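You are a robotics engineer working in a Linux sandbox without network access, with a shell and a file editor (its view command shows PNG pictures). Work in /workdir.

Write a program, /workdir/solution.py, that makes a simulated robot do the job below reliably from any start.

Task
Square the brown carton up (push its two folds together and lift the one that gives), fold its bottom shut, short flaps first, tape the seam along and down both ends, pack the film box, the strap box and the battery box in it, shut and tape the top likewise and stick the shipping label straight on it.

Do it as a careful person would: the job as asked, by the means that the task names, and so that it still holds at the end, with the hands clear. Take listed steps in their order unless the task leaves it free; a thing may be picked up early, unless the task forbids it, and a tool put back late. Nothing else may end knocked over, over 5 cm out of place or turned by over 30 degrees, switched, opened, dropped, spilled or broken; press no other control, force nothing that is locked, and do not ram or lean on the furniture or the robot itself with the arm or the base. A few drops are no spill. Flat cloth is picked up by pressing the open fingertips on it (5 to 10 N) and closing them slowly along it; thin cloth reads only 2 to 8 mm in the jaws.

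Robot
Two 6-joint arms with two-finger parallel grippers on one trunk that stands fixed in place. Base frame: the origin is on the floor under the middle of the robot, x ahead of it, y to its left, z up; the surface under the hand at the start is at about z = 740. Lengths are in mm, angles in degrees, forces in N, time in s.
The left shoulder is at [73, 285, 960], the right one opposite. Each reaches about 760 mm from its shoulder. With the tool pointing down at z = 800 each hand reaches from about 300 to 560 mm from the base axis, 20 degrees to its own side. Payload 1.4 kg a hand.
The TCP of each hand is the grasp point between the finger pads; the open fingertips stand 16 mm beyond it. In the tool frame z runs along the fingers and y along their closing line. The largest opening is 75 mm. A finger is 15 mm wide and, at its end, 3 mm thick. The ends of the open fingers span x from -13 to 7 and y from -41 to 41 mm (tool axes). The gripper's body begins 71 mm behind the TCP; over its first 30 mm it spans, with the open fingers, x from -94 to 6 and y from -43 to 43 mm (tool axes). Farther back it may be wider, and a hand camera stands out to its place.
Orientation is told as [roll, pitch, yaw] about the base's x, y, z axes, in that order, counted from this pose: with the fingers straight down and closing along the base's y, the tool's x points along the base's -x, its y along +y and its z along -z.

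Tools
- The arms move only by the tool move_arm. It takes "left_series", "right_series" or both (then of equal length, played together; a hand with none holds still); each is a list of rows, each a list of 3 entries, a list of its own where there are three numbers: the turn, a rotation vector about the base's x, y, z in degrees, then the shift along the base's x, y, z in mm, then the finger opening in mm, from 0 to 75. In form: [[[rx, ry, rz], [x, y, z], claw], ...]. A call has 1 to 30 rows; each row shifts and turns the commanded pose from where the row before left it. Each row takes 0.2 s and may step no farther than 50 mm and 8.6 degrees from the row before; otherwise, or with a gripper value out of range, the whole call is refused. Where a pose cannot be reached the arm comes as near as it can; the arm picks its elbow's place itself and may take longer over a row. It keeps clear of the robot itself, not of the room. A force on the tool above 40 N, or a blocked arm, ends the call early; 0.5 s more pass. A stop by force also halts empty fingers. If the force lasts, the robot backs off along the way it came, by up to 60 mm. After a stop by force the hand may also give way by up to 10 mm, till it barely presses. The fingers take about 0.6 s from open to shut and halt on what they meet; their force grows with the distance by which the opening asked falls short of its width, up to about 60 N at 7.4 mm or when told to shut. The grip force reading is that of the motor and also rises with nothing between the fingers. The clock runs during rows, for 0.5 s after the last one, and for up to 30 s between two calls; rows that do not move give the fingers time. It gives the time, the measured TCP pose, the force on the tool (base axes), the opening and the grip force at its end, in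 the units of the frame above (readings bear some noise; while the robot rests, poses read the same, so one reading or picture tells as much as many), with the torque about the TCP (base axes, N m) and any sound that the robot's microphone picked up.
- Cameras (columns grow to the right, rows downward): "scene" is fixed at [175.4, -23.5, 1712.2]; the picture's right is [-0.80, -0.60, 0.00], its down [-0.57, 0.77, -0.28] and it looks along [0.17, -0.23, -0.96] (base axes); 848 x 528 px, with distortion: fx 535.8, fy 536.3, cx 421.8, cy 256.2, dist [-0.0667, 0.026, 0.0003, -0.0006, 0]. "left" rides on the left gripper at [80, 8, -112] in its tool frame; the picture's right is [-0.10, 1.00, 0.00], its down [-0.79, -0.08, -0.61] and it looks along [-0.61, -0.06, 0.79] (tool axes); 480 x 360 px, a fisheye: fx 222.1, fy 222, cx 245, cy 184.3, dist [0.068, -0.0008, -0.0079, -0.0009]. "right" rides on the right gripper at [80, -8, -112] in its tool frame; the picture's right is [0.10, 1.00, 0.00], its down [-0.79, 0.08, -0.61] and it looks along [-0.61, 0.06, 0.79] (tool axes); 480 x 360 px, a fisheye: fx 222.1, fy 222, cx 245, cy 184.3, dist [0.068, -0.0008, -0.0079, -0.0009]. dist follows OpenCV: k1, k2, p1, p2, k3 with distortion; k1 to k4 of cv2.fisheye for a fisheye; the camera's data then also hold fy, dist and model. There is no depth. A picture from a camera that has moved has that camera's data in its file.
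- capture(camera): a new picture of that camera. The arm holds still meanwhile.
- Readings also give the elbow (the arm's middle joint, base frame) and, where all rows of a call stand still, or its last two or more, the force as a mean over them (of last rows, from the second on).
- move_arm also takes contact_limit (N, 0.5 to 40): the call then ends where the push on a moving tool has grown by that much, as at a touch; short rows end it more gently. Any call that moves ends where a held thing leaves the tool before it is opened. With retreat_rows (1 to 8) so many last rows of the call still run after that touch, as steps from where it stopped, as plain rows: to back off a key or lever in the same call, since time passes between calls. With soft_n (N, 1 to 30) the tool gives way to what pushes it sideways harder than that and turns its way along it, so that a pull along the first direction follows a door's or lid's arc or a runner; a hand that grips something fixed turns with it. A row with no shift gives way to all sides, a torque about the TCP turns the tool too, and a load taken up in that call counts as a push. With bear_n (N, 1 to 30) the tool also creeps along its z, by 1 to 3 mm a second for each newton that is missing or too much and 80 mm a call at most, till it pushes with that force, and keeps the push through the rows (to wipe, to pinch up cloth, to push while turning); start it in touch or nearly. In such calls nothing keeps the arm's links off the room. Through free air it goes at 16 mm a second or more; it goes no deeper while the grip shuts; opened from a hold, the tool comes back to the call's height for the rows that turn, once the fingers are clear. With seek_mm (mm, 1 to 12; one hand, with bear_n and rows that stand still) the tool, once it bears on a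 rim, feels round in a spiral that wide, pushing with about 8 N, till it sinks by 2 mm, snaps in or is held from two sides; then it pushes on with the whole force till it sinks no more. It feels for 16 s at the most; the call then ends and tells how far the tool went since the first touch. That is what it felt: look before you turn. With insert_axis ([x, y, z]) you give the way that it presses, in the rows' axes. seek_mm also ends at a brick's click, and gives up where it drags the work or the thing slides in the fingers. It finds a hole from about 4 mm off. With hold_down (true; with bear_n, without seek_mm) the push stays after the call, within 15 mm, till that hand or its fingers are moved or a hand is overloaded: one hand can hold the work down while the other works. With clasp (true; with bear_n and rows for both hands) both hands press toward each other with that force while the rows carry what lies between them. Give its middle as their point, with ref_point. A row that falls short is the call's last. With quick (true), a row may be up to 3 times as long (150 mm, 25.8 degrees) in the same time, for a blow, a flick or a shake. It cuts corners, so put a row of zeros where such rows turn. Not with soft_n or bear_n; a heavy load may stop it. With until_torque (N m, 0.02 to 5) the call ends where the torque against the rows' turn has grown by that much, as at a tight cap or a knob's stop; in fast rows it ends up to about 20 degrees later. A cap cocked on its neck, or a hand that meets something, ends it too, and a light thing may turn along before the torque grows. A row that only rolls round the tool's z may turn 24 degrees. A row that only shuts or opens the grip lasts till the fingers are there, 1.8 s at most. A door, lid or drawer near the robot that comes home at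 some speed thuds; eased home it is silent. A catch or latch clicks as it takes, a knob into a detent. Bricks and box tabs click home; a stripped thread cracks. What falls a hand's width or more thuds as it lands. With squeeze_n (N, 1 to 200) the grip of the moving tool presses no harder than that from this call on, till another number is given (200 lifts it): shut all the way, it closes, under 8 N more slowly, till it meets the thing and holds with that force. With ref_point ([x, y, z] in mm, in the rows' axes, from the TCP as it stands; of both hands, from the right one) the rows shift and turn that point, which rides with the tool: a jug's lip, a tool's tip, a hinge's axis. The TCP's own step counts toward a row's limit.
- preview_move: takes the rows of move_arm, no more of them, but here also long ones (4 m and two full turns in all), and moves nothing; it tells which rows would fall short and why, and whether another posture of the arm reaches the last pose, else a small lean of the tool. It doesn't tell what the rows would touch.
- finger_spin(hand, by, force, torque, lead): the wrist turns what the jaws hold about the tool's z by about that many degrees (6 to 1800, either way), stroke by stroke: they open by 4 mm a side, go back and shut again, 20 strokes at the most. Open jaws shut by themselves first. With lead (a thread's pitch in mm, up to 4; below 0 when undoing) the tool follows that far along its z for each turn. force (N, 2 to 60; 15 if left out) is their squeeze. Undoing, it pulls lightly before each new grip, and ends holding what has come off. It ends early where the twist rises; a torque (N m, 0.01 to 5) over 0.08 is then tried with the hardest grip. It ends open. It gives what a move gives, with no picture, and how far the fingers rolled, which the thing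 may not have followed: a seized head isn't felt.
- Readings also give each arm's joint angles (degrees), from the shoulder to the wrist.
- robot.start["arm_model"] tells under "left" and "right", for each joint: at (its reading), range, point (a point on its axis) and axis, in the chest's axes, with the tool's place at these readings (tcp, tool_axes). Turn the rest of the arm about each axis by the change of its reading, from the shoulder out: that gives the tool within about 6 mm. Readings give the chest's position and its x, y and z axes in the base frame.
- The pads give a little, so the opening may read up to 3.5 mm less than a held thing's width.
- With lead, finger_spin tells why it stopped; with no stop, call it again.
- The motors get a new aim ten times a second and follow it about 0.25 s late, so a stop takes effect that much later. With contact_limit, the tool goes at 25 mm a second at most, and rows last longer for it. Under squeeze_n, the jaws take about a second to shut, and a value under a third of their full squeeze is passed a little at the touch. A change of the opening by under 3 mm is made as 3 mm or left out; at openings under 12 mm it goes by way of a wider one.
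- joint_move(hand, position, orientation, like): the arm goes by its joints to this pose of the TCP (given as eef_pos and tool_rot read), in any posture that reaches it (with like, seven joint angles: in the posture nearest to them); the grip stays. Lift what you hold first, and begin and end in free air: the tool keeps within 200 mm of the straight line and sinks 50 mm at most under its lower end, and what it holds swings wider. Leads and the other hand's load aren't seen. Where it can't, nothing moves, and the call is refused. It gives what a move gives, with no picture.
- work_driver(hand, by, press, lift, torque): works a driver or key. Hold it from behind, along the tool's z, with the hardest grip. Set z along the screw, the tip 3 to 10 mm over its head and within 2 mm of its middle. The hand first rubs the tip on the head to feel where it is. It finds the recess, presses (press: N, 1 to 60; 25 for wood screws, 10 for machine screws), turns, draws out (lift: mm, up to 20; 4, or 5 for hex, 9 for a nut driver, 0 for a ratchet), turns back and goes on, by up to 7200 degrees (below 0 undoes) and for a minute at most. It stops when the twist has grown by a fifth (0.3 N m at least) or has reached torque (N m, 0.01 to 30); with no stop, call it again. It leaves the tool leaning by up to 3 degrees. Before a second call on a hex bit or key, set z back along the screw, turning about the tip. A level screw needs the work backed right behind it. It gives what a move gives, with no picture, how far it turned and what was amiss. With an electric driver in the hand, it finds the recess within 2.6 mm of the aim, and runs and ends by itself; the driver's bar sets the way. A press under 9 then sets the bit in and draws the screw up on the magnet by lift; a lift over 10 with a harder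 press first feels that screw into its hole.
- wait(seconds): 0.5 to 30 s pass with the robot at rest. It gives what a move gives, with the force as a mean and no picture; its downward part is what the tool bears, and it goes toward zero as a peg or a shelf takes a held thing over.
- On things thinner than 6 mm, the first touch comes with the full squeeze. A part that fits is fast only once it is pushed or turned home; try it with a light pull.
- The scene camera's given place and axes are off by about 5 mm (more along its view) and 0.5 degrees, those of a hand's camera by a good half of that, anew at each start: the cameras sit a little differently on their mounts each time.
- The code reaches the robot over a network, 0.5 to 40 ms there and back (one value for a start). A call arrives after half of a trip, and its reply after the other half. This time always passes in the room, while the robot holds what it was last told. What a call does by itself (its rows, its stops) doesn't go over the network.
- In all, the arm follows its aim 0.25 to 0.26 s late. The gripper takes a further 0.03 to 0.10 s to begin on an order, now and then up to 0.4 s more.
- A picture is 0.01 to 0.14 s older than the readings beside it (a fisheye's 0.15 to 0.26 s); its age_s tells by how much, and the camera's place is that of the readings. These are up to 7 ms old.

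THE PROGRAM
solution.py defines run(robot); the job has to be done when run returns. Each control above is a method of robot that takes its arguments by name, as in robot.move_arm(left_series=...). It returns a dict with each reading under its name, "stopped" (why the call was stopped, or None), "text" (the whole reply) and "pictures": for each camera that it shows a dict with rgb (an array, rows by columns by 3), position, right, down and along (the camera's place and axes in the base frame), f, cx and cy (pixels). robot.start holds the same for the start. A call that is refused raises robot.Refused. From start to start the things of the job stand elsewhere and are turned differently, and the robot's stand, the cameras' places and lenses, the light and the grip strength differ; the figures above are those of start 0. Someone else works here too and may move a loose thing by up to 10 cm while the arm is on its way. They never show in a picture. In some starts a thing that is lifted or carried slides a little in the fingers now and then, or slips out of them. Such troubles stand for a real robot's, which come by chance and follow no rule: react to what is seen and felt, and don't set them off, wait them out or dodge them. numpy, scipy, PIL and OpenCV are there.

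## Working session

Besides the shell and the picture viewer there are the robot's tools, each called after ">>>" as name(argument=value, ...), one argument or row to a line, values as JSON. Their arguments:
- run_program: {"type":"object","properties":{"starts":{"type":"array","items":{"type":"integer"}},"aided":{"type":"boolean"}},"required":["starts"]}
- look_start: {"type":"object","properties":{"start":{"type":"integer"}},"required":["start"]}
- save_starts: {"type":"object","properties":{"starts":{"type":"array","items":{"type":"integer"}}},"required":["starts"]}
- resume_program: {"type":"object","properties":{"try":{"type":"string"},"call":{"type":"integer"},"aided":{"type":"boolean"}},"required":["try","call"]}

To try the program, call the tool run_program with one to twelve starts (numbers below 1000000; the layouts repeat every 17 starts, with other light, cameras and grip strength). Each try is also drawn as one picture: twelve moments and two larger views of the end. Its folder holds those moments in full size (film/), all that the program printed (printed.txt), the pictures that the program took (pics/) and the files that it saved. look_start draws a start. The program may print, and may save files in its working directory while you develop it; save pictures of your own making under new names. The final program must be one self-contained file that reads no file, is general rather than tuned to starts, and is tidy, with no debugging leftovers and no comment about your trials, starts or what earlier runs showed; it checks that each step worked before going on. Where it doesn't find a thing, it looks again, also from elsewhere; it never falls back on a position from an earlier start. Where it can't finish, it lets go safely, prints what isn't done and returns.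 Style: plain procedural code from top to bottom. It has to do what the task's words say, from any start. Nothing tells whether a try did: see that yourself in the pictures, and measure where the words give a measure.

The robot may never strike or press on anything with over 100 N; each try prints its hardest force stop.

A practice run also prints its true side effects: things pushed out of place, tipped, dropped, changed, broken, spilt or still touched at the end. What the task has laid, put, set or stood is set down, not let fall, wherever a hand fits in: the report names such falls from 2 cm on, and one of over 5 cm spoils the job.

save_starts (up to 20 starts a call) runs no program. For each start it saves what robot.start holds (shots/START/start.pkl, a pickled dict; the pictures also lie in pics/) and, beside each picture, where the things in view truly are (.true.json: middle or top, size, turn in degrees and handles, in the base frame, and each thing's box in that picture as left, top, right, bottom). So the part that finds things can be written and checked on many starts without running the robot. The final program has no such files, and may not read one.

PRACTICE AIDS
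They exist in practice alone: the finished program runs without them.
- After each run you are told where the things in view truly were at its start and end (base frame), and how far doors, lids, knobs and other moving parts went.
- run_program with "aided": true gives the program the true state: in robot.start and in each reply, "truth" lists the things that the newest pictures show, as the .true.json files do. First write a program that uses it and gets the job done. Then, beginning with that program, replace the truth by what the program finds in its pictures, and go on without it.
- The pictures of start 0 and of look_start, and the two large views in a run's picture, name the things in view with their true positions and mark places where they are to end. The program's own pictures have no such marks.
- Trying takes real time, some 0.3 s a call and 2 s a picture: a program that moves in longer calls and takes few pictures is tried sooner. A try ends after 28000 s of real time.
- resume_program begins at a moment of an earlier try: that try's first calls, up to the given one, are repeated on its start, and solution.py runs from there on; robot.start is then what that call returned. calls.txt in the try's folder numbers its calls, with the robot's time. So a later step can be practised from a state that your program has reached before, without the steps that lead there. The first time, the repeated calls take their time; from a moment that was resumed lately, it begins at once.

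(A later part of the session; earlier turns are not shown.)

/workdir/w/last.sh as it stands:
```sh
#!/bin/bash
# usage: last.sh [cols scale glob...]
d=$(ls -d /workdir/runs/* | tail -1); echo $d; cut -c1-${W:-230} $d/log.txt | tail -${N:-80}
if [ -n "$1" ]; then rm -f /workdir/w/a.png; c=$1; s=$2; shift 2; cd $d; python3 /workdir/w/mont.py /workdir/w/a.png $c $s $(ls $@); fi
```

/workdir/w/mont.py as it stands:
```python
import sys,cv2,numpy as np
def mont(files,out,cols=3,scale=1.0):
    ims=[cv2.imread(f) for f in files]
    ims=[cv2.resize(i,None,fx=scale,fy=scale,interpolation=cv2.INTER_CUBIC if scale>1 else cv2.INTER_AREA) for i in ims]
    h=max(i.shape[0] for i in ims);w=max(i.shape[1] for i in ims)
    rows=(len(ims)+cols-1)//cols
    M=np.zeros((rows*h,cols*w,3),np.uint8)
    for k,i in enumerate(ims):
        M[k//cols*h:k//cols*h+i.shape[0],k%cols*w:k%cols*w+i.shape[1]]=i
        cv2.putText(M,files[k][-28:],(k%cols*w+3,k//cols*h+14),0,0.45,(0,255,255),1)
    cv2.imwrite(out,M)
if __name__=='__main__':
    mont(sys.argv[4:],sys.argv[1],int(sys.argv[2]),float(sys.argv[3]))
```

```bash
cd /workdir; w/last.sh 3 1 's*.png'; tail -2 $(ls -d runs/* | tail -1)/calls.txt
```

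```text
/workdir/runs/038_start15
carton [436 -155 866] 2
 t=128.1 l tip[388 -135 1011] err[-2 1 -7] [1 1 1] F[2 -1 3] w0.0 q[63 27 126 -76 120 -7]
 t=128.1 r tip[535 -205 999] err[-4 -1 -3] [1 2 0] F[0 -1 4] w0.0 q[-3 9 119 -15 45 -15]
 t=129.3 l tip[392 -134 1008] err[-2 2 0] [0 0 0] F[-2 0 7] w0.0 q[62 28 127 -79 119 -7]
 t=129.3 r tip[532 -206 986] err[-2 -1 -5] [0 1 0] F[0 -1 6] w0.0 q[-3 9 122 -18 45 -15]
   ang 0  babofl=1 batofl=1 bawa=91 frbofl=1 lebofl=84 lewa=89 ribofl=90 riwa=89 ('[360 -156 866]', -88.0, 90)
 t=130.8 l tip[409 -136 1004] err[-6 -4 4] [-1 -1 -1] F[-6 6 9] w0.0 q[60 29 124 -76 116 -5]
 t=130.8 r tip[510 -210 983] err[1 -5 -4] [0 1 -2] F[9 1 5] w0.0 q[-4 4 128 -21 46 -15]
   ang 20  babofl=17 bawa=90 frbofl=14 lebofl=84 lewa=90 ribofl=90 riwa=90 ('[360 -157 866]', -89.0, 90)
 t=132.3 l tip[428 -137 992] err[-6 -8 10] [-1 -1 -1] F[-3 1 6] w0.0 q[57 27 120 -60 112 0]
 t=132.3 r tip[485 -213 971] err[-1 -7 -5] [-1 1 -1] F[7 1 6] w0.0 q[-5 1 137 -28 45 -14]
   ang 40  babofl=38 bawa=91 frbofl=28 lebofl=85 lewa=89 ribofl=90 riwa=89 ('[360 -158 866]', -90.0, 90)
STOP stopped in row 5 (left hand): the arm was blocked (hand on something outside); the commanded pose is now the measured one
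 t=134.3 l tip[443 -138 983] err[0 0 0] [0 0 0] F[0 1 0] w0.0 q[55 29 118 -57 110 2]
 t=134.3 r tip[471 -212 964] err[0 0 0] [0 0 0] F[1 0 0] w0.0 q[-5 0 143 -37 44 -13]
   ang 60  babofl=48 batofl=-2 bawa=90 frbofl=42 frtofl=2 lebofl=87 lewa=90 ribofl=90 riwa=90 ('[357 -157 866]', -91.0, 90)
STOP stopped in row 7 (left hand): the arm was blocked (hand on something outside); the commanded pose is now the measured one
 t=136.8 l tip[455 -120 928] err[0 0 0] [0 0 0] F[0 2 1] w0.0 q[53 34 119 -60 111 0]
 t=136.8 r tip[458 -207 919] err[0 0 0] [0 0 0] F[0 0 0] w0.0 q[-5 6 148 -44 43 -13]
   ang 80  babofl=87 bawa=92 frbofl=87 frtofl=2 lebofl=90 lewa=88 ribofl=90 riwa=88 ('[357 -152 866]', -88.0, 90)
   ang   babofl=86 bawa=92 frbofl=85 frtofl=1 lebofl=90 lewa=88 ribofl=90 riwa=88 ('[358 -152 866]', -88.0, 90)
   ang   babofl=48 bawa=92 frbofl=48 frtofl=2 lebofl=89 lewa=88 ribofl=90 riwa=88 ('[356 -153 866]', -88.0, 90)
carton [432 -152 866] 2
80 146.9 s move_arm
81 146.9 s capture
```

View /workdir/w/a.png

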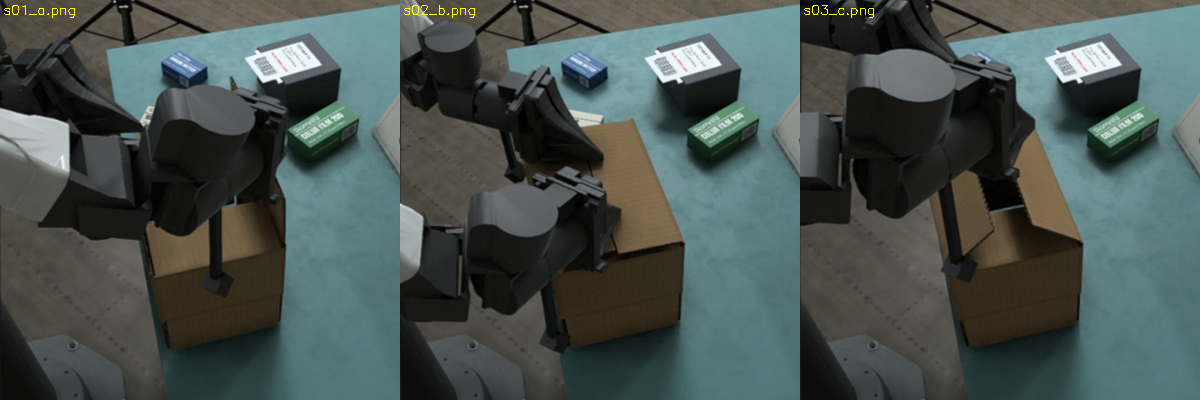

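```bash
cd /workdir && ls && ls w && cat w/core.py
```

```text
pics
runs
shots
solution.py
start0
w
__pycache__
a.png
b.png
core.py
dev.py
dry.py
kin.py
last.sh
laststart.pkl
lib.py
mont.py
st
st2
stages.py
stiff.pkl
t1.py
t2.py
t3.py
t4.py
t5.py
t6.py
t7.py
t8.py
t9.py
import cv2
import numpy as np
from scipy.spatial.transform import Rotation


class State:
    """What the program knows about the robot and the job."""


S = State()
HANDS = ('left', 'right')
SIDE = {'left': 1, 'right': -1}
TABLE = 740.0


# ------------------------------------------------------------------ geometry
def vec(*a):
    return np.array(a, float)


def unit(v):
    return np.asarray(v, float) / np.linalg.norm(v)


def sin(a):
    return np.sin(np.radians(a))


def cos(a):
    return np.cos(np.radians(a))


def atan(y, x):
    return np.degrees(np.arctan2(y, x))


def turned(v):
    return Rotation.from_rotvec(np.radians(v)).as_matrix()


def turn_of(R):
    return np.degrees(Rotation.from_matrix(R).as_rotvec())


def Rx(a):
    return np.array([[1, 0, 0], [0, cos(a), -sin(a)], [0, sin(a), cos(a)]])


def Ry(a):
    return np.array([[cos(a), 0, sin(a)], [0, 1, 0], [-sin(a), 0, cos(a)]])


def Rz(a):
    return np.array([[cos(a), -sin(a), 0], [sin(a), cos(a), 0], [0, 0, 1]])


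UP = vec(0, 0, 1)
DOWN = np.diag([-1.0, 1, -1])


def rpy(roll, pitch, yaw=0):
    return Rz(yaw) @ Ry(pitch) @ Rx(roll) @ DOWN


def frame(z, x=None, y=None):
    z = unit(z)
    x = np.cross(y, z) if x is None else np.asarray(x, float)
    x = unit(x - z * (x @ z))
    return np.array([x, np.cross(z, x), z]).T


# ------------------------------------------------------------------ the arms
Q_LOW = vec(-148, -88, 2, -88, 2, -118)
Q_HIGH = vec(173, 118, 175, 88, 178, 118)
WRIST = vec(44, 0, 166.3)
UPPER, FORE, BEND = 264.0, np.hypot(245, 60), atan(60, 245)
FLANGE = np.array([[0, 0, 1.0], [0, 1, 0], [-1, 0, 0]])
STIFFNESS = vec(80, 80, 80, 10, 10, 10)
FRICTION = vec(0.36, 1.2, 1.05, 1.05, 1.05, 1.05)
FLEX = 0.35


def links(h, q):
    """Points on the six joints' axes, those axes, and the tool's pose."""
    s = -SIDE[h]
    base = vec(60, 300 * SIDE[h], 960)
    Z = Rz(s * q[0])
    shoulder = base + Z @ vec(20, 0, 0)
    elbow = shoulder + Z @ Ry(q[1]) @ vec(0, 0, UPPER)
    knuckle = elbow + Z @ Ry(q[1] + q[2] - 90) @ vec(245, 0, 60)
    R4 = Z @ Ry(q[1] + q[2] - 90 + q[3])
    wrist = knuckle + 74 * R4[:, 0]
    R = R4 @ Rz(SIDE[h] * (q[4] - 90)) @ Rx(s * q[5]) @ FLANGE
    points = np.array([base, shoulder, elbow, knuckle, wrist, wrist])
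    axes = np.array([s * UP, Z[:, 1], Z[:, 1], Z[:, 1], SIDE[h] * R4[:, 2], s * R[:, 2]])
    return points, axes, wrist + R @ WRIST, R


def fk(h, q):
    return links(h, q)[2:]


def ik(h, p, R):
    """Joint angles for a pose, and how many degrees they keep from their ends."""
    s = -SIDE[h]
    W = p - R @ WRIST - vec(60, 300 * SIDE[h], 960)
    a = atan(W[1], W[0])
    local = Rz(-a) @ R
    d = local[:, 2]
    side = np.degrees(np.arcsin(np.clip(d[1], -1, 1)))
    dip = (atan(-d[2], d[0]) + 120) % 360 - 120
    u, v = np.hypot(W[0], W[1]) - 20 - 74 * cos(dip), W[2] + 74 * sin(dip)
    D = np.hypot(u, v)
    inner = np.degrees(np.arccos(np.clip((UPPER ** 2 + FORE ** 2 - D * D) / (2 * UPPER * FORE), -1, 1)))
    lift = np.degrees(np.arccos(np.clip((UPPER ** 2 + D * D - FORE ** 2) / (2 * UPPER * D), -1, 1)))
    q2, q3 = atan(u, v) - lift, 180 - inner + BEND
    M = (Ry(dip) @ Rz(side)).T @ local @ FLANGE.T
    q = vec(s * a, q2, q3, dip - (q2 + q3 - 90), 90 + SIDE[h] * side, s * atan(M[2, 1], M[1, 1]))
    return q, min((q - Q_LOW).min(), (Q_HIGH - q).min(), (UPPER + FORE - D) * 0.8)


def margin(h, way):
    return ik(h, way[0], way[1])[1]


def give(h, q, wrench):
    """How far the soft joints yield (degrees) while the tool exerts a wrench about its TCP."""
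    points, axes, p, R = links(h, q)
    moments = np.cross((p - points) / 1000, wrench[:3]) + wrench[3:]
    return np.degrees((axes * moments).sum(1) / STIFFNESS)


def pose(h):
    return np.array(S.reply[h + '_eef_pos']), rpy(*S.reply[h + '_tool_rot'])


def joints(h):
    return np.array(S.reply[h + '_joint angles'])[[0, 1, 3, 4, 5, 6]]


def width(h):
    return S.reply[h + '_width']


def at(p, R, point=(0, 0, 0), push=(0, 0, 0), claw=None):
    """A waypoint: the tool's point (tool axes) is at p and pushes with that force."""
    arm, push = R @ vec(*point), vec(*push)
    return vec(*p) - arm + FLEX * push, R, np.r_[push, np.cross(arm / 1000, push)], claw


def tip(p, R, push=(0, 0, 0), claw=None, side=0):
    """A waypoint for the fingertips, or with side for one of them."""
    return at(p, R, (0, side, 16), push, claw)


def start_arms(robot):
    S.robot, S.reply = robot, robot.start
    S.sent, S.aim, S.drag, S.claw, S.load, S.last = {}, {}, {}, {}, {}, {}
    for h in HANDS:
        S.claw[h], S.load[h] = float(np.clip(width(h), 0, 75)), None
        take_reading(h)


def take_reading(h):
    S.sent[h], S.aim[h] = pose(h), (*pose(h), np.zeros(6), None)
    S.drag[h], S.last[h] = np.zeros(6), joints(h)


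def command(h, q, wrench):
    """The pose to ask for, so that the arm comes to q against its load and its joints' friction."""
    if S.load[h] is not None:
        weight, centre = S.load[h]
        wrench = wrench + np.r_[weight * UP, np.cross(fk(h, q)[1] @ centre / 1000, weight * UP)]
    q = q + give(h, q, wrench)
    S.drag[h] = np.clip(S.drag[h] + (q - S.last[h]) * 5, -1, 1)
    S.last[h] = q
    q = q + S.drag[h] * FRICTION
    q[2] = max(q[2], BEND + 6)
    return fk(h, np.clip(q, Q_LOW + 0.5, Q_HIGH - 0.5))


def rows_needed(a, b, speed, turn):
    far = max(np.linalg.norm(b[0] - a[0]) / speed, np.linalg.norm(turn_of(b[1] @ a[1].T)) / turn)
    return max(1, int(np.ceil(far - 1e-6)))


def between(a, b, t):
    return a[0] + (b[0] - a[0]) * t, turned(turn_of(b[1] @ a[1].T) * t) @ a[1]


def move(speed=30, turn=6, rest=0, swing=False, options={}, **ways):
    """Takes each hand through its waypoints, in straight lines or (swing) by its joints.
    Speed and turn are per row. Tells whether the hands got through."""
    ways = {h: [w] if isinstance(w, tuple) else list(w) for h, w in ways.items()}
    rows = {h: [] for h in ways}
    sent = dict(S.sent)
    for k in range(max(map(len, ways.values()))):
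        goal = {h: w[min(k, len(w) - 1)] for h, w in ways.items()}
        ends = {h: (ik(h, *S.aim[h][:2])[0], ik(h, *goal[h][:2])[0]) for h in ways}
        n = max(rows_needed(S.aim[h], goal[h], speed, turn) for h in ways)
        if swing:
            n = max([n] + [int(abs(b - a).max() / turn) for a, b in ends.values()])
        for h in ways:
            S.claw[h] = S.claw[h] if goal[h][3] is None else float(goal[h][3])
            if margin(h, goal[h]) < -1: print('UNREACH', h, goal[h][0].round(), ends[h][1].round())  # DEV
        for t in np.arange(1, n + 1) / n:
            step = {}
            for h in ways:
                a, b = ends[h]
                q = a + (b - a) * t if swing else ik(h, *between(S.aim[h], goal[h], t))[0]
                step[h] = command(h, q, S.aim[h][2] + (goal[h][2] - S.aim[h][2]) * t)
            parts = max(rows_needed(sent[h], step[h], 48, 8.3) for h in ways)
            for h in ways:
                rows[h] += [(*between(sent[h], step[h], (i + 1) / parts), S.claw[h]) for i in range(parts)]
            sent.update(step)
        S.aim.update(goal)
    for h in ways:
        rows[h] += rows[h][-1:] * rest
    return play(rows, options)


def play(rows, options):
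    for first in range(0, max(map(len, rows.values())), 30):
        series = {}
        for h in rows:
            series[h + '_series'] = []
            for p, R, claw in rows[h][first:first + 30]:
                q, Q = S.sent[h]
                series[h + '_series'].append([turn_of(R @ Q.T).tolist(), (p - q).tolist(), claw])
                S.sent[h] = (p, R)
        S.reply = S.robot.move_arm(**series, **options)
        if S.reply['stopped'] or 'out of reach' in S.reply['text']:
            print('STOP', S.reply['stopped'] or [l for l in S.reply['text'].split('\n') if 'out of reach' in l])  # DEV
            for h in rows:
                take_reading(h)
            S.hook()  # DEV
            return False
        S.hook()  # DEV
    return True


def grip(rest=2, options={}, **claws):
    return move(rest=rest, options=options, **{h: (*S.aim[h][:3], c) for h, c in claws.items()})


def shifted(h, d, claw=None):
    return S.aim[h][0] + d, S.aim[h][1], np.zeros(6), claw


def wait(seconds):
    S.reply = S.robot.wait(seconds=seconds)
```

```bash
cd /workdir && cat w/dev.py && cat w/stages.py && cat w/last.sh && cat w/dry.py
```

```text
from core import *
import pickle,os,sys,time
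from lib import project,rays,onplane,topview,crop,I
np.set_printoptions(precision=1,suppress=True,linewidth=200)
ST='/workdir/w/st2/'
os.makedirs(ST,exist_ok=True)
def _key(): return [S.reply['time'],S.reply['left_eef_pos'][0],S.reply['right_eef_pos'][1]]
DRY=False
def save():
    if not DRY: pickle.dump({k:v for k,v in S.__dict__.items() if k not in('robot','reply','hook','k','first')},open(ST+'%s_%s_%s.pkl'%tuple(_key()),'wb'))
def init(robot):
    sys.stdout=open('log.txt','w',buffering=1)
    start_arms(robot);S.hook=save;S.k=0;S.truth={t['name']:t for t in robot.start.get('truth',[])};S.look=vec(450,-150,850)
    if S.reply['time']>0:
        d,_,f=min((np.abs((np.array([float(x) for x in f[:-4].split('_')])-_key())*[2,1,1]).max(),-os.path.getmtime(ST+f),f) for f in os.listdir(ST))
        if d<3: S.__dict__.update(pickle.load(open(ST+f,'rb')))
        else: print('NO STATE',d)
def force(h): return np.array(S.reply[h+'_wrist_force'])
def show(*hs,tag=''):
    for h in hs or HANDS:
        p,R=pose(h);a=S.aim[h]
        print(f"{tag} t={S.reply['time']:.1f} {h[0]} tip{I(p+16*R[:,2])} err{I(p+16*R[:,2]-a[0]-16*a[1][:,2])} {I(turn_of(R@a[1].T))} F{I(force(h))} w{width(h)} q{I(joints(h))}")
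def snap(cam='scene'):
    r=S.robot.capture(camera=cam);S.truth={t['name']:t for t in r.get('truth',[])}
    if not DRY and not getattr(S,'first',None) is S.robot:
        S.first=S.robot;pickle.dump(dict(start=S.robot.start,truth=r.get('truth',[]),pic=r['pictures'][cam]),open('/workdir/w/laststart.pkl','wb'))
    return r['pictures'][cam]
def shot(name,r=250,cam='scene',c=None):
    S.k+=1;name=f's{S.k:02d}_{name}';pic=snap(cam)
    if cam=='scene': crop(pic,S.look if c is None else c,r,name)
    else: cv2.imwrite(name+'.png',cv2.resize(pic['rgb'][:,:,::-1],(400,300),interpolation=cv2.INTER_AREA))
    return pic
def truth(*keys):
    for n,t in sorted(S.truth.items()):
        if any(k in n for k in keys): print('   ',n.replace('brown carton','C'),*[f'{k[0]}={t[k]}' for k in('centre','yaw','tilt','now','foot_top_z') if k in t])
def ang(tag=''):
    s=''
    for n,t in sorted(S.truth.items()):
        if 'now' in t and (abs(t['now'])>1): s+=' '+''.join(w[:2] for w in n.split()[2:])+f"={t['now']:.0f}"
    t=S.truth.get('brown carton')
    print('   ang',tag,s,(I(t['centre']),t['yaw'],t['tilt']) if t else '')
def walls():
    """centre and yaw of the carton from the truth"""
    T={n[13:]:t for n,t in S.truth.items() if n.startswith('brown carton')}
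    for a,b in (('left wall','right wall'),('left bottom flap','right bottom flap'),('left top flap','right top flap')):
        if a in T and b in T:
            if 'wall' in a: l,r=vec(*T[a]['centre']),vec(*T[b]['centre'])
            else: l,r=vec(*T[a]['pivot']),vec(*T[b]['pivot'])
            d=l-r;d*=np.sign(d[1]);c=(l+r)/2;yaw=atan(-d[0],d[1]);print('carton',I(c),round(yaw))
            return c,yaw
    print('no walls')
PARK=dict(left=at((300,200,980),rpy(0,-20)),right=at((300,-450,980),rpy(0,-20)))
def park(*hs): move(speed=40,turn=8,swing=True,**{h:PARK[h] for h in hs or HANDS})
from lib import *
PARK=dict(left=(A(300,200,980),rpy2R([0,-20,0])),right=(A(300,-450,980),rpy2R([0,-20,0])))
def flatpose():
    t=G.truth['brown carton inside'];Z=Rz(t['yaw']+90);return A(*t['top'][:2],740)+Z@A(45,0,0),Z
def drag(c,Z,c2):
    R=Z@rpy2R([0,-5,0])
    goj(right=tip(c+Z@A(0,-75,60),R),left=PARK['left'],claws=dict(right=75))
    go(v=15,right=tip(c+Z@A(0,-75,-8),R),hold=2)
    R=rpy2R([0,-5,0])
    go(v=15,w=3,right=tip(c2+A(0,-75,-3),R),hold=2)
    go(v=20,right=tip(c2+A(0,-75,60),R))
def square(c,Z,top=145):
    W=lambda x,y,z: c+Z@A(x,y,z)
    RL=Z@rpy2R([-20,-15,0]);RR=Z@rpy2R([7,-15,0])
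    goj(left=tip(W(0,130,60),RL),right=tip(W(0,-280,60),RR),claws=dict(left=0,right=0))
    go(v=15,left=tip(W(0,126,-12),RL),right=tip(W(0,-276,-8),RR),hold=2)
    def both(a,F,d=0,tl=-20,tr=7,v=6,up=10,pic=False):
        r=np.radians(a);RL=Z@rpy2R([tl,-15,0]);RR=Z@rpy2R([tr,-15-a/10,0]);Fy,Fz=F*np.cos(np.radians(d)),F*np.sin(np.radians(d))
        go(v=v,w=3,left=push('left',*tip(W(0,113-Fy*.35,1),RL),Z@A(0,-Fy,-8)),right=push('right',*tip(W(0,-113-150*np.cos(r)+Fy*.35,150*np.sin(r)-4+up),RR),Z@A(0,Fy,-Fz)),hold=1)
        if pic: show('left');show('right');shot(f'a{a}');ang()
    both(2,5,up=0);both(2,26,v=12,up=0);both(10,26,4);both(20,16,10,v=10);both(30,12,18);both(45,8,28,-22,5);both(60,6,38,-28,0);both(75,5,45,-36,-5,up=5);both(95,4,45,-38,-10,up=0)
    for a in (75,55,35): both(a,0,0,-36,0,v=12,up=0)
    shift('right',[0,-30,10]);snap();ang()
    def notch(a,ro,dz,dy=0):
        r=np.radians(a);R=Z@rpy2R([ro,-15,0]);e=R[:,1];d=50*e[2]
        L=W(0,-114-150*np.cos(r)+min(d/np.tan(r),10)+dy,8+150*np.sin(r)-d+dz)
        return tip(L+25*e,R)
    go(right=notch(40,35,25,-30),claws=dict(right=50),hold=1)
    go(v=10,right=[notch(40,35,5,-20),notch(45,35,8,10),notch(60,32,12,15),notch(75,30,12,15),notch(90,30,3,15),notch(102,28,-10,10)],hold=1);show('right');snap();ang()
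    go(v=10,left=tip(W(-30,200,100),Z@rpy2R([-40,-15,0])))
    go(left=tip(W(-80,330,150),Z@rpy2R([-20,-15,0])));snap();ang()
    go(v=8,right=[notch(115,25,-12,5),notch(130,20,-12)],hold=1);show('right');snap();ang()
    go(v=8,right=[notch(135,15,-20)],hold=1);show('right');snap();ang();G.robot.wait(seconds=20)
    go(v=10,right=[notch(130,15,5),notch(115,15,10,-5),notch(100,15,15,-10),notch(80,25,25,-25)],hold=2)
    shift('right',[0,-30,40]);snap();ang()
def flapR(Z,phi,a=20):
    F=Z@Ry(phi);return frame(F@Rz(a)@A(1,0,0),y=F@A(0,0,1))
def stand(c,Z,c2,p0=35,p1=80):
    """c: footprint centre of the lying tube, c2: where it is to stand"""
    hg=c+Z@A(-51,0,156);at=lambda hg,Z,phi,m=None:(hg-Z@Ry(phi if m is None else m)@A(54,0,0),flapR(Z,phi))
    p,R=at(hg,Z,p0,0)
    goj(right=(p-60*R[:,2]+A(0,0,20),R),claws=dict(right=75))
    go(v=15,right=(p+A(0,0,-5),R),hold=1);show('right')
    for w,m,dz in ((40,5,0),(24,15,5),(14,25,8),(0,35,12)): go(right=at(hg+A(0,0,dz),Z,p0,m),claws=dict(right=w),hold=1)
    grip(right=0);show('right');ang()
    E=c2+A(-79,0,0);I3=np.eye(3)
    hinge=lambda al: E+Ry(al)@A(-177,0,156)
    go(v=15,w=4,right=[at(hg+A(0,0,70),Z,55),at(hinge(68)+A(0,0,25),I3,p1)],hold=2);show('right');snap();ang()
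    go(v=10,right=[at(hinge(al)+A(0,0,-10),I3,p1) for al in (69,78,88)],hold=2);show('right');snap();ang()
    grip(right=40);shift('right',-70*G.cmd['right'][1][:,2]);goj(**PARK);shot('stood');ang();walls()
def walls():
    T=G.truth;l,r=T.get('brown carton left wall'),T.get('brown carton right wall')
    print('walls',[(n[13:],T[n]['centre']) for n in T if 'wall' in n or n=='brown carton'])
    if l and r:
        l,r=A(*l['centre']),A(*r['centre']);d=l-r;d*=np.sign(d[1])
        return (l+r)/2,Rz(np.degrees(np.arctan2(-d[0],d[1])))
def claspR(h,Z,a,beta=55):
    s=SIDE[h];return Z@Ry(a)@frame(A(0,-s*np.cos(np.radians(beta)),-np.sin(np.radians(beta))),x=[-1,0,0])
def clasp(c,Z,a,out=0,F=0):
    T={}
    for h in H:
        s=SIDE[h];b,a0=G.cl[h];p,R=tip(c+Z@A(0,s*(116+out-.35*F),0),claspR(h,Z,a0+a,b))
        T[h]=push(h,p,R,Z@A(0,-s*F,0)) if F else (p,R)
    return T
def quarter(c,Z,c2,span=84,F=7):
    """c, c2: centre of the end walls before and after"""
    n=8;path=[(c,Z,0)]
    for k in range(1,n+1):
        p=c+(c2-c)*k/n;Zk=rv(rvec(Z)*(1-k/n));an=np.radians(span*k/n)
        p[2]=max(p[2],740+(126*np.sin(an)+79*np.cos(an) if c[2]<840 else 126*np.cos(an)+79*np.sin(an)))+(25 if k<n else 10)
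        path.append((p,Zk,span*k/n))
    G.cl={}
    for h in H:
        m,b,a0=max((min(ik(h,*tip(p+Zk@A(0,SIDE[h]*116,0),claspR(h,Zk,a0+a,b)))[1] for p,Zk,a in path[::2]),b,a0) for b in (45,50,55,60) for a0 in range(-76,-50,2))
        G.cl[h]=(b,a0);print(h,m,b,a0)
    goj(**clasp(c+A(0,0,130),Z,15,50),claws=dict(left=0,right=0))
    go(v=20,**clasp(c+A(0,0,-5),Z,0,30));go(v=8,**clasp(c+A(0,0,-5),Z,0,0,F),hold=2);show('left');show('right');shot('clasp')
    for k in range(1,n+1):
        go(v=15,w=4,**clasp(*path[k],0,F))
        if k in(4,8): show('left');show('right');shot('turn');walls();ang()
    go(v=6,**clasp(c2+A(0,0,-10),np.eye(3),span,0,F),hold=1);show('left');show('right')
    go(v=8,**clasp(c2+A(0,0,-5),np.eye(3),span,25),hold=1)
    go(v=20,**clasp(c2+A(0,0,30),np.eye(3),span-30,70));shot('stood');ang();walls()

def leanR(h,Z,ro=35,pi=-20): return Z@rpy2R([-SIDE[h]*ro,pi,0])
def foldshort(c,Z,zh):
    """c footprint centre, zh height of the long flaps' hinges"""
    W=lambda x,y,z: c+Z@A(x,y,0)+A(0,0,z-c[2])
    def T(a,r=58,off=6,dz=0,ro=25):
        s,co=np.sin(np.radians(a)),np.cos(np.radians(a))
        return {h:tip(W(0,SIDE[h]*(110-r*s+off*co),zh-4+r*co+off*s+dz),leanR(h,Z,ro)) for h in H}
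    goj(**T(-25,100),claws=dict(left=0,right=0))
    go(v=15,**T(-20,62,dz=-8))
    for a in (0,25,50,70,90): go(v=10,**T(a,dz=-8))
    go(v=10,**T(110,55,dz=-15));go(v=10,**T(60,65,dz=5))
    def Q(y,z): return {h:tip(W(-14,SIDE[h]*(110-y),zh+z),leanR(h,Z,8)) for h in H}
    go(**Q(10,40),claws=dict(left=48,right=48),hold=2)
    go(v=10,**Q(10,-40-18),hold=1);show('left');show('right');snap();ang()
    go(**Q(3,-40-18),claws=dict(left=13,right=13),hold=5);G.robot.wait(seconds=5);show('left');show('right');shot('short');ang()
    go(**Q(10,-40-18),claws=dict(left=48,right=48),hold=1)
    go(v=12,**Q(10,40));go(v=15,**T(0,110),claws=dict(left=0,right=0));shot('short2');ang()
def foldlong(c,Z,zh,wait=10):
    W=lambda x,y,z: c+Z@A(x,y,0)+A(0,0,z-c[2])
    def T(a,r=55,dz=0):
        s,co=np.sin(np.radians(a)),np.cos(np.radians(a))
        return {h:tip(W(-SIDE[h]*(77-r*s+10*co),SIDE[h]*12,zh+r*co+4*s+dz),leanR(h,Z,38,-25)) for h in H}
    go(v=20,**T(-10,120))
    go(v=15,**T(-20,62,dz=-8));shot('long0')
    for a in (0,20,40,60,75,90): go(v=8,**T(a,dz=-12))
    show('left');show('right');shot('long');ang();G.robot.wait(seconds=wait)
    go(v=10,**T(60,55,10));go(v=15,**T(20,110));shot('long2');ang();walls()

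# ---------------- tape gun
def gripR(yaw,al):
    u=Rz(yaw)@A(1,0,0);return frame(A(0,0,-1)*np.cos(np.radians(al))+u*np.sin(np.radians(al)),x=u)
def takegun(g,al=30,ug=-60):
    p=A(g[0],g[1],769)+Rz(10)@A(ug,-17,0)
    d=next(d for d in range(0,40) if min(ik('right',p+A(0,0,k),gripR(10+d,al))[1] for k in (0,70))>1.5)
    R=gripR(10+d,al);print('turn',d);G.mem['gun']=dict(p=p,R=R,al=al,ug=138-ug)
    goj(right=(p+A(0,0,110),R),claws=dict(right=75))
    go(v=15,right=(p+A(0,0,-10),R),hold=1);settle('right',p,R,1);show('right')
    grip(4,right=0);grip(3,right=0);show('right')
    go(v=15,right=(p+A(0,0,130),R),hold=1);show('right')
def gun(P,t,psi):
    m=G.mem['gun'];up=A(0,0,1);s,c=np.sin(np.radians(psi)),np.cos(np.radians(psi))
    u=-(c*t+s*up);v=-s*t+c*up;w=np.cross(u,v);al=np.radians(m['al'])
    return P-m['ug']*u+31*v,frame(-w*np.cos(al)+u*np.sin(al),x=u)
def roller():
    m=G.mem['gun'];p,R=pose('right');al=np.radians(m['al'])
    u=R@A(np.cos(al),0,np.sin(al));w=R@A(np.sin(al),0,-np.cos(al));v=np.cross(w,u)
    return p+m['ug']*u-31*v,np.degrees(np.arctan2(-u[2],v[2]))
def gunF(P,t,psi,F=(0,0,0),flex=True):
    """command that puts the roller at P, bears the gun's weight and presses with F"""
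    P=np.array(P,float);p,R=gun(P,t,psi);q,m=ik('right',p,R);F=np.array(F,float)
    if m<0: print('gun unreach',P,psi,q)
    s,c=np.sin(np.radians(psi)),np.cos(np.radians(psi));up=A(0,0,1);u=-(c*t+s*up);v=-s*t+c*up
    W=A(0,0,5.);cm=P-120*u+45*v
    wr=np.r_[F+W,(np.cross(P-p,F)+np.cross(cm-p,W))/1000]
    return fk('right',q+np.degrees(jac('right',q).T@wr/KP)*(1.3 if flex else 1))
def showgun(tag=''):
    P,ps=roller();print(tag,'roller',I(P),'psi',round(ps),'F',I(force('right')),'T',G.r['right_torque'],'w',G.r['right_width'],G.r['stopped'] or '')
#!/bin/bash
# usage: last.sh [cols scale glob...]
d=$(ls -d /workdir/runs/* | tail -1); echo $d; cut -c1-${W:-230} $d/log.txt | tail -${N:-80}
if [ -n "$1" ]; then rm -f /workdir/w/a.png; c=$1; s=$2; shift 2; cd $d; python3 /workdir/w/mont.py /workdir/w/a.png $c $s $(ls $@); fi
"""dry run of solution.py on an ideal robot: finds crashes and unreachable poses. usage: dry.py [run_dir for start state]"""
import sys,os,pickle,runpy,glob,json;sys.path.insert(0,'/workdir/w')
import dev;from dev import *
from lib import R2rpy,loadpic
os.makedirs('/tmp/dry',exist_ok=True);os.chdir('/tmp/dry')
st=pickle.load(open('/workdir/w/laststart.pkl','rb'))
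class Robot:
    Refused=ValueError
    def __init__(s): s.start=st['start'];s.r=dict(s.start);s.P=None;s.rows=0
    def rep(s): return dict(s.r,stopped=None,text='',truth=st['truth'])
    def move_arm(s,**k):
        for h in HANDS:
            if h+'_series' in k:
                rows=k[h+'_series'];assert 0<len(rows)<=30
                for a,b,c in rows: assert np.linalg.norm(a)<=8.6 and np.linalg.norm(b)<=50 and 0<=c<=75,(a,b,c)
                p,R=S.aim[h][:2];q=ik(h,p,R)[0];s.r[h+'_eef_pos']=p.tolist();s.r[h+'_tool_rot']=R2rpy(R).tolist();s.r[h+'_width']=rows[-1][2];s.r[h+'_joint angles']=np.insert(q,2,0).tolist()
        s.r['time']+=.5+.2*len(rows);return s.rep()
    def wait(s,seconds): return s.rep()
    def capture(s,camera): return dict(s.rep(),pictures={camera:st['pic']})
dev.save=lambda:None;dev.DRY=True
out=sys.stdout
try: runpy.run_path('/workdir/solution.py')['run'](Robot())
finally: sys.stdout=out;os.system("grep -E 'UNREACH|NO STATE' log.txt | head -20")
print('dry ok')
```

```bash
cd /workdir && cat solution.py && echo ------- && cat runs/034_start15/solution.py && echo ------ && cat runs/021_start15/solution.py
```

```text
import sys; sys.path.insert(0,'/workdir/w')
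from dev import *
def foldlong(c,yaw,zh):
    Z=Rz(yaw);o=c*[1,1,0]
    def T(a,N=0,up=0):
        W={}
        for h,side,y,head,dip in (('left',-1,45,-35,np.interp(a,(15,50),(-12,3))),('right',1,-70,42,np.interp(a,(15,50),(15,12)))):
            s=np.interp(a,(0,85),(45,20) if h=='left' else (25,25))
            e=vec(side*(77-75*sin(a)),y,zh+75*cos(a)+4*sin(a)+up)
            W[h]=at(o+Z@e,rpy(0,dip-90,yaw+head),(7,0,16-s),(0,0,-N),0)
        return W
    move(swing=True,**T(0,up=60))
    move(speed=15,**T(-3,up=10));show();shot('a')
    for a,N in ((0,3),(20,6),(40,8),(60,8),(80,8)):
        move(speed=8,**T(a,N),rest=1);show();snap();ang(a)
    wait(6);shot('b');ang()
    move(speed=12,**T(60,2));move(speed=12,**T(45,up=15));move(**T(45,up=80));shot('c');ang()
def run(robot):
    init(robot);snap()
    c,yaw=walls();S.look=c+vec(0,0,30)
    foldlong(c,yaw,917)
    walls();save()
-------
import sys; sys.path.insert(0,'/workdir/w')
from dev import *
def foldshort(c,yaw,zh,deep=45):
    Z=Rz(yaw)
    def T(y,z,lean):
        return {h:tip(c*[1,1,0]+Z@vec(-10,SIDE[h]*(110-y),zh+z),rpy(-SIDE[h]*lean,-20,yaw),side=-SIDE[h]*39,claw=75) for h in HANDS}
    def path(*ps): 
        P=[T(*p) for p in ps];return {h:[p[h] for p in P] for h in HANDS}
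    move(swing=True,**T(-30,100,25));show()
    move(speed=15,**path((-25,55,25)));show();shot('a')
    move(speed=12,**path((20,48,25),(38,22,20),(38,0,15),(35,-35,12)));show();snap();ang()
    if deep: move(speed=8,**path((8,-deep,10)))
    wait(6);show();shot('b');ang()
    move(speed=15,**path((35,-30,12),(38,10,15),(20,50,20),(-10,100,25)));shot('c');ang()
def run(robot):
    init(robot);snap()
    c,yaw=walls();S.look=c+vec(0,0,30)
    foldshort(c,yaw,913)
    walls();save()
------
import sys; sys.path.insert(0,'/workdir/w')
from stages import *
def run(robot):
    init(robot);G.truth={t['name']:t for t in robot.start['truth']}
    drag(*flatpose(),A(440,-150,740));snap()
    c,Z=flatpose();G.look=c+A(0,0,80);print(c)
    square(c,Z)
    goj(**PARK);snap()
    c,Z=walls() or (c+A(0,0,75),Z)
    stand(A(c[0],c[1]+10,740),Z,A(450,-150,740))
    c,Z=walls();c[2]=740;G.look=c+A(0,0,150)
    foldshort(c,Z,917)
    c,Z=walls() or (c,Z);c[2]=740
    foldlong(c,Z,917)
```

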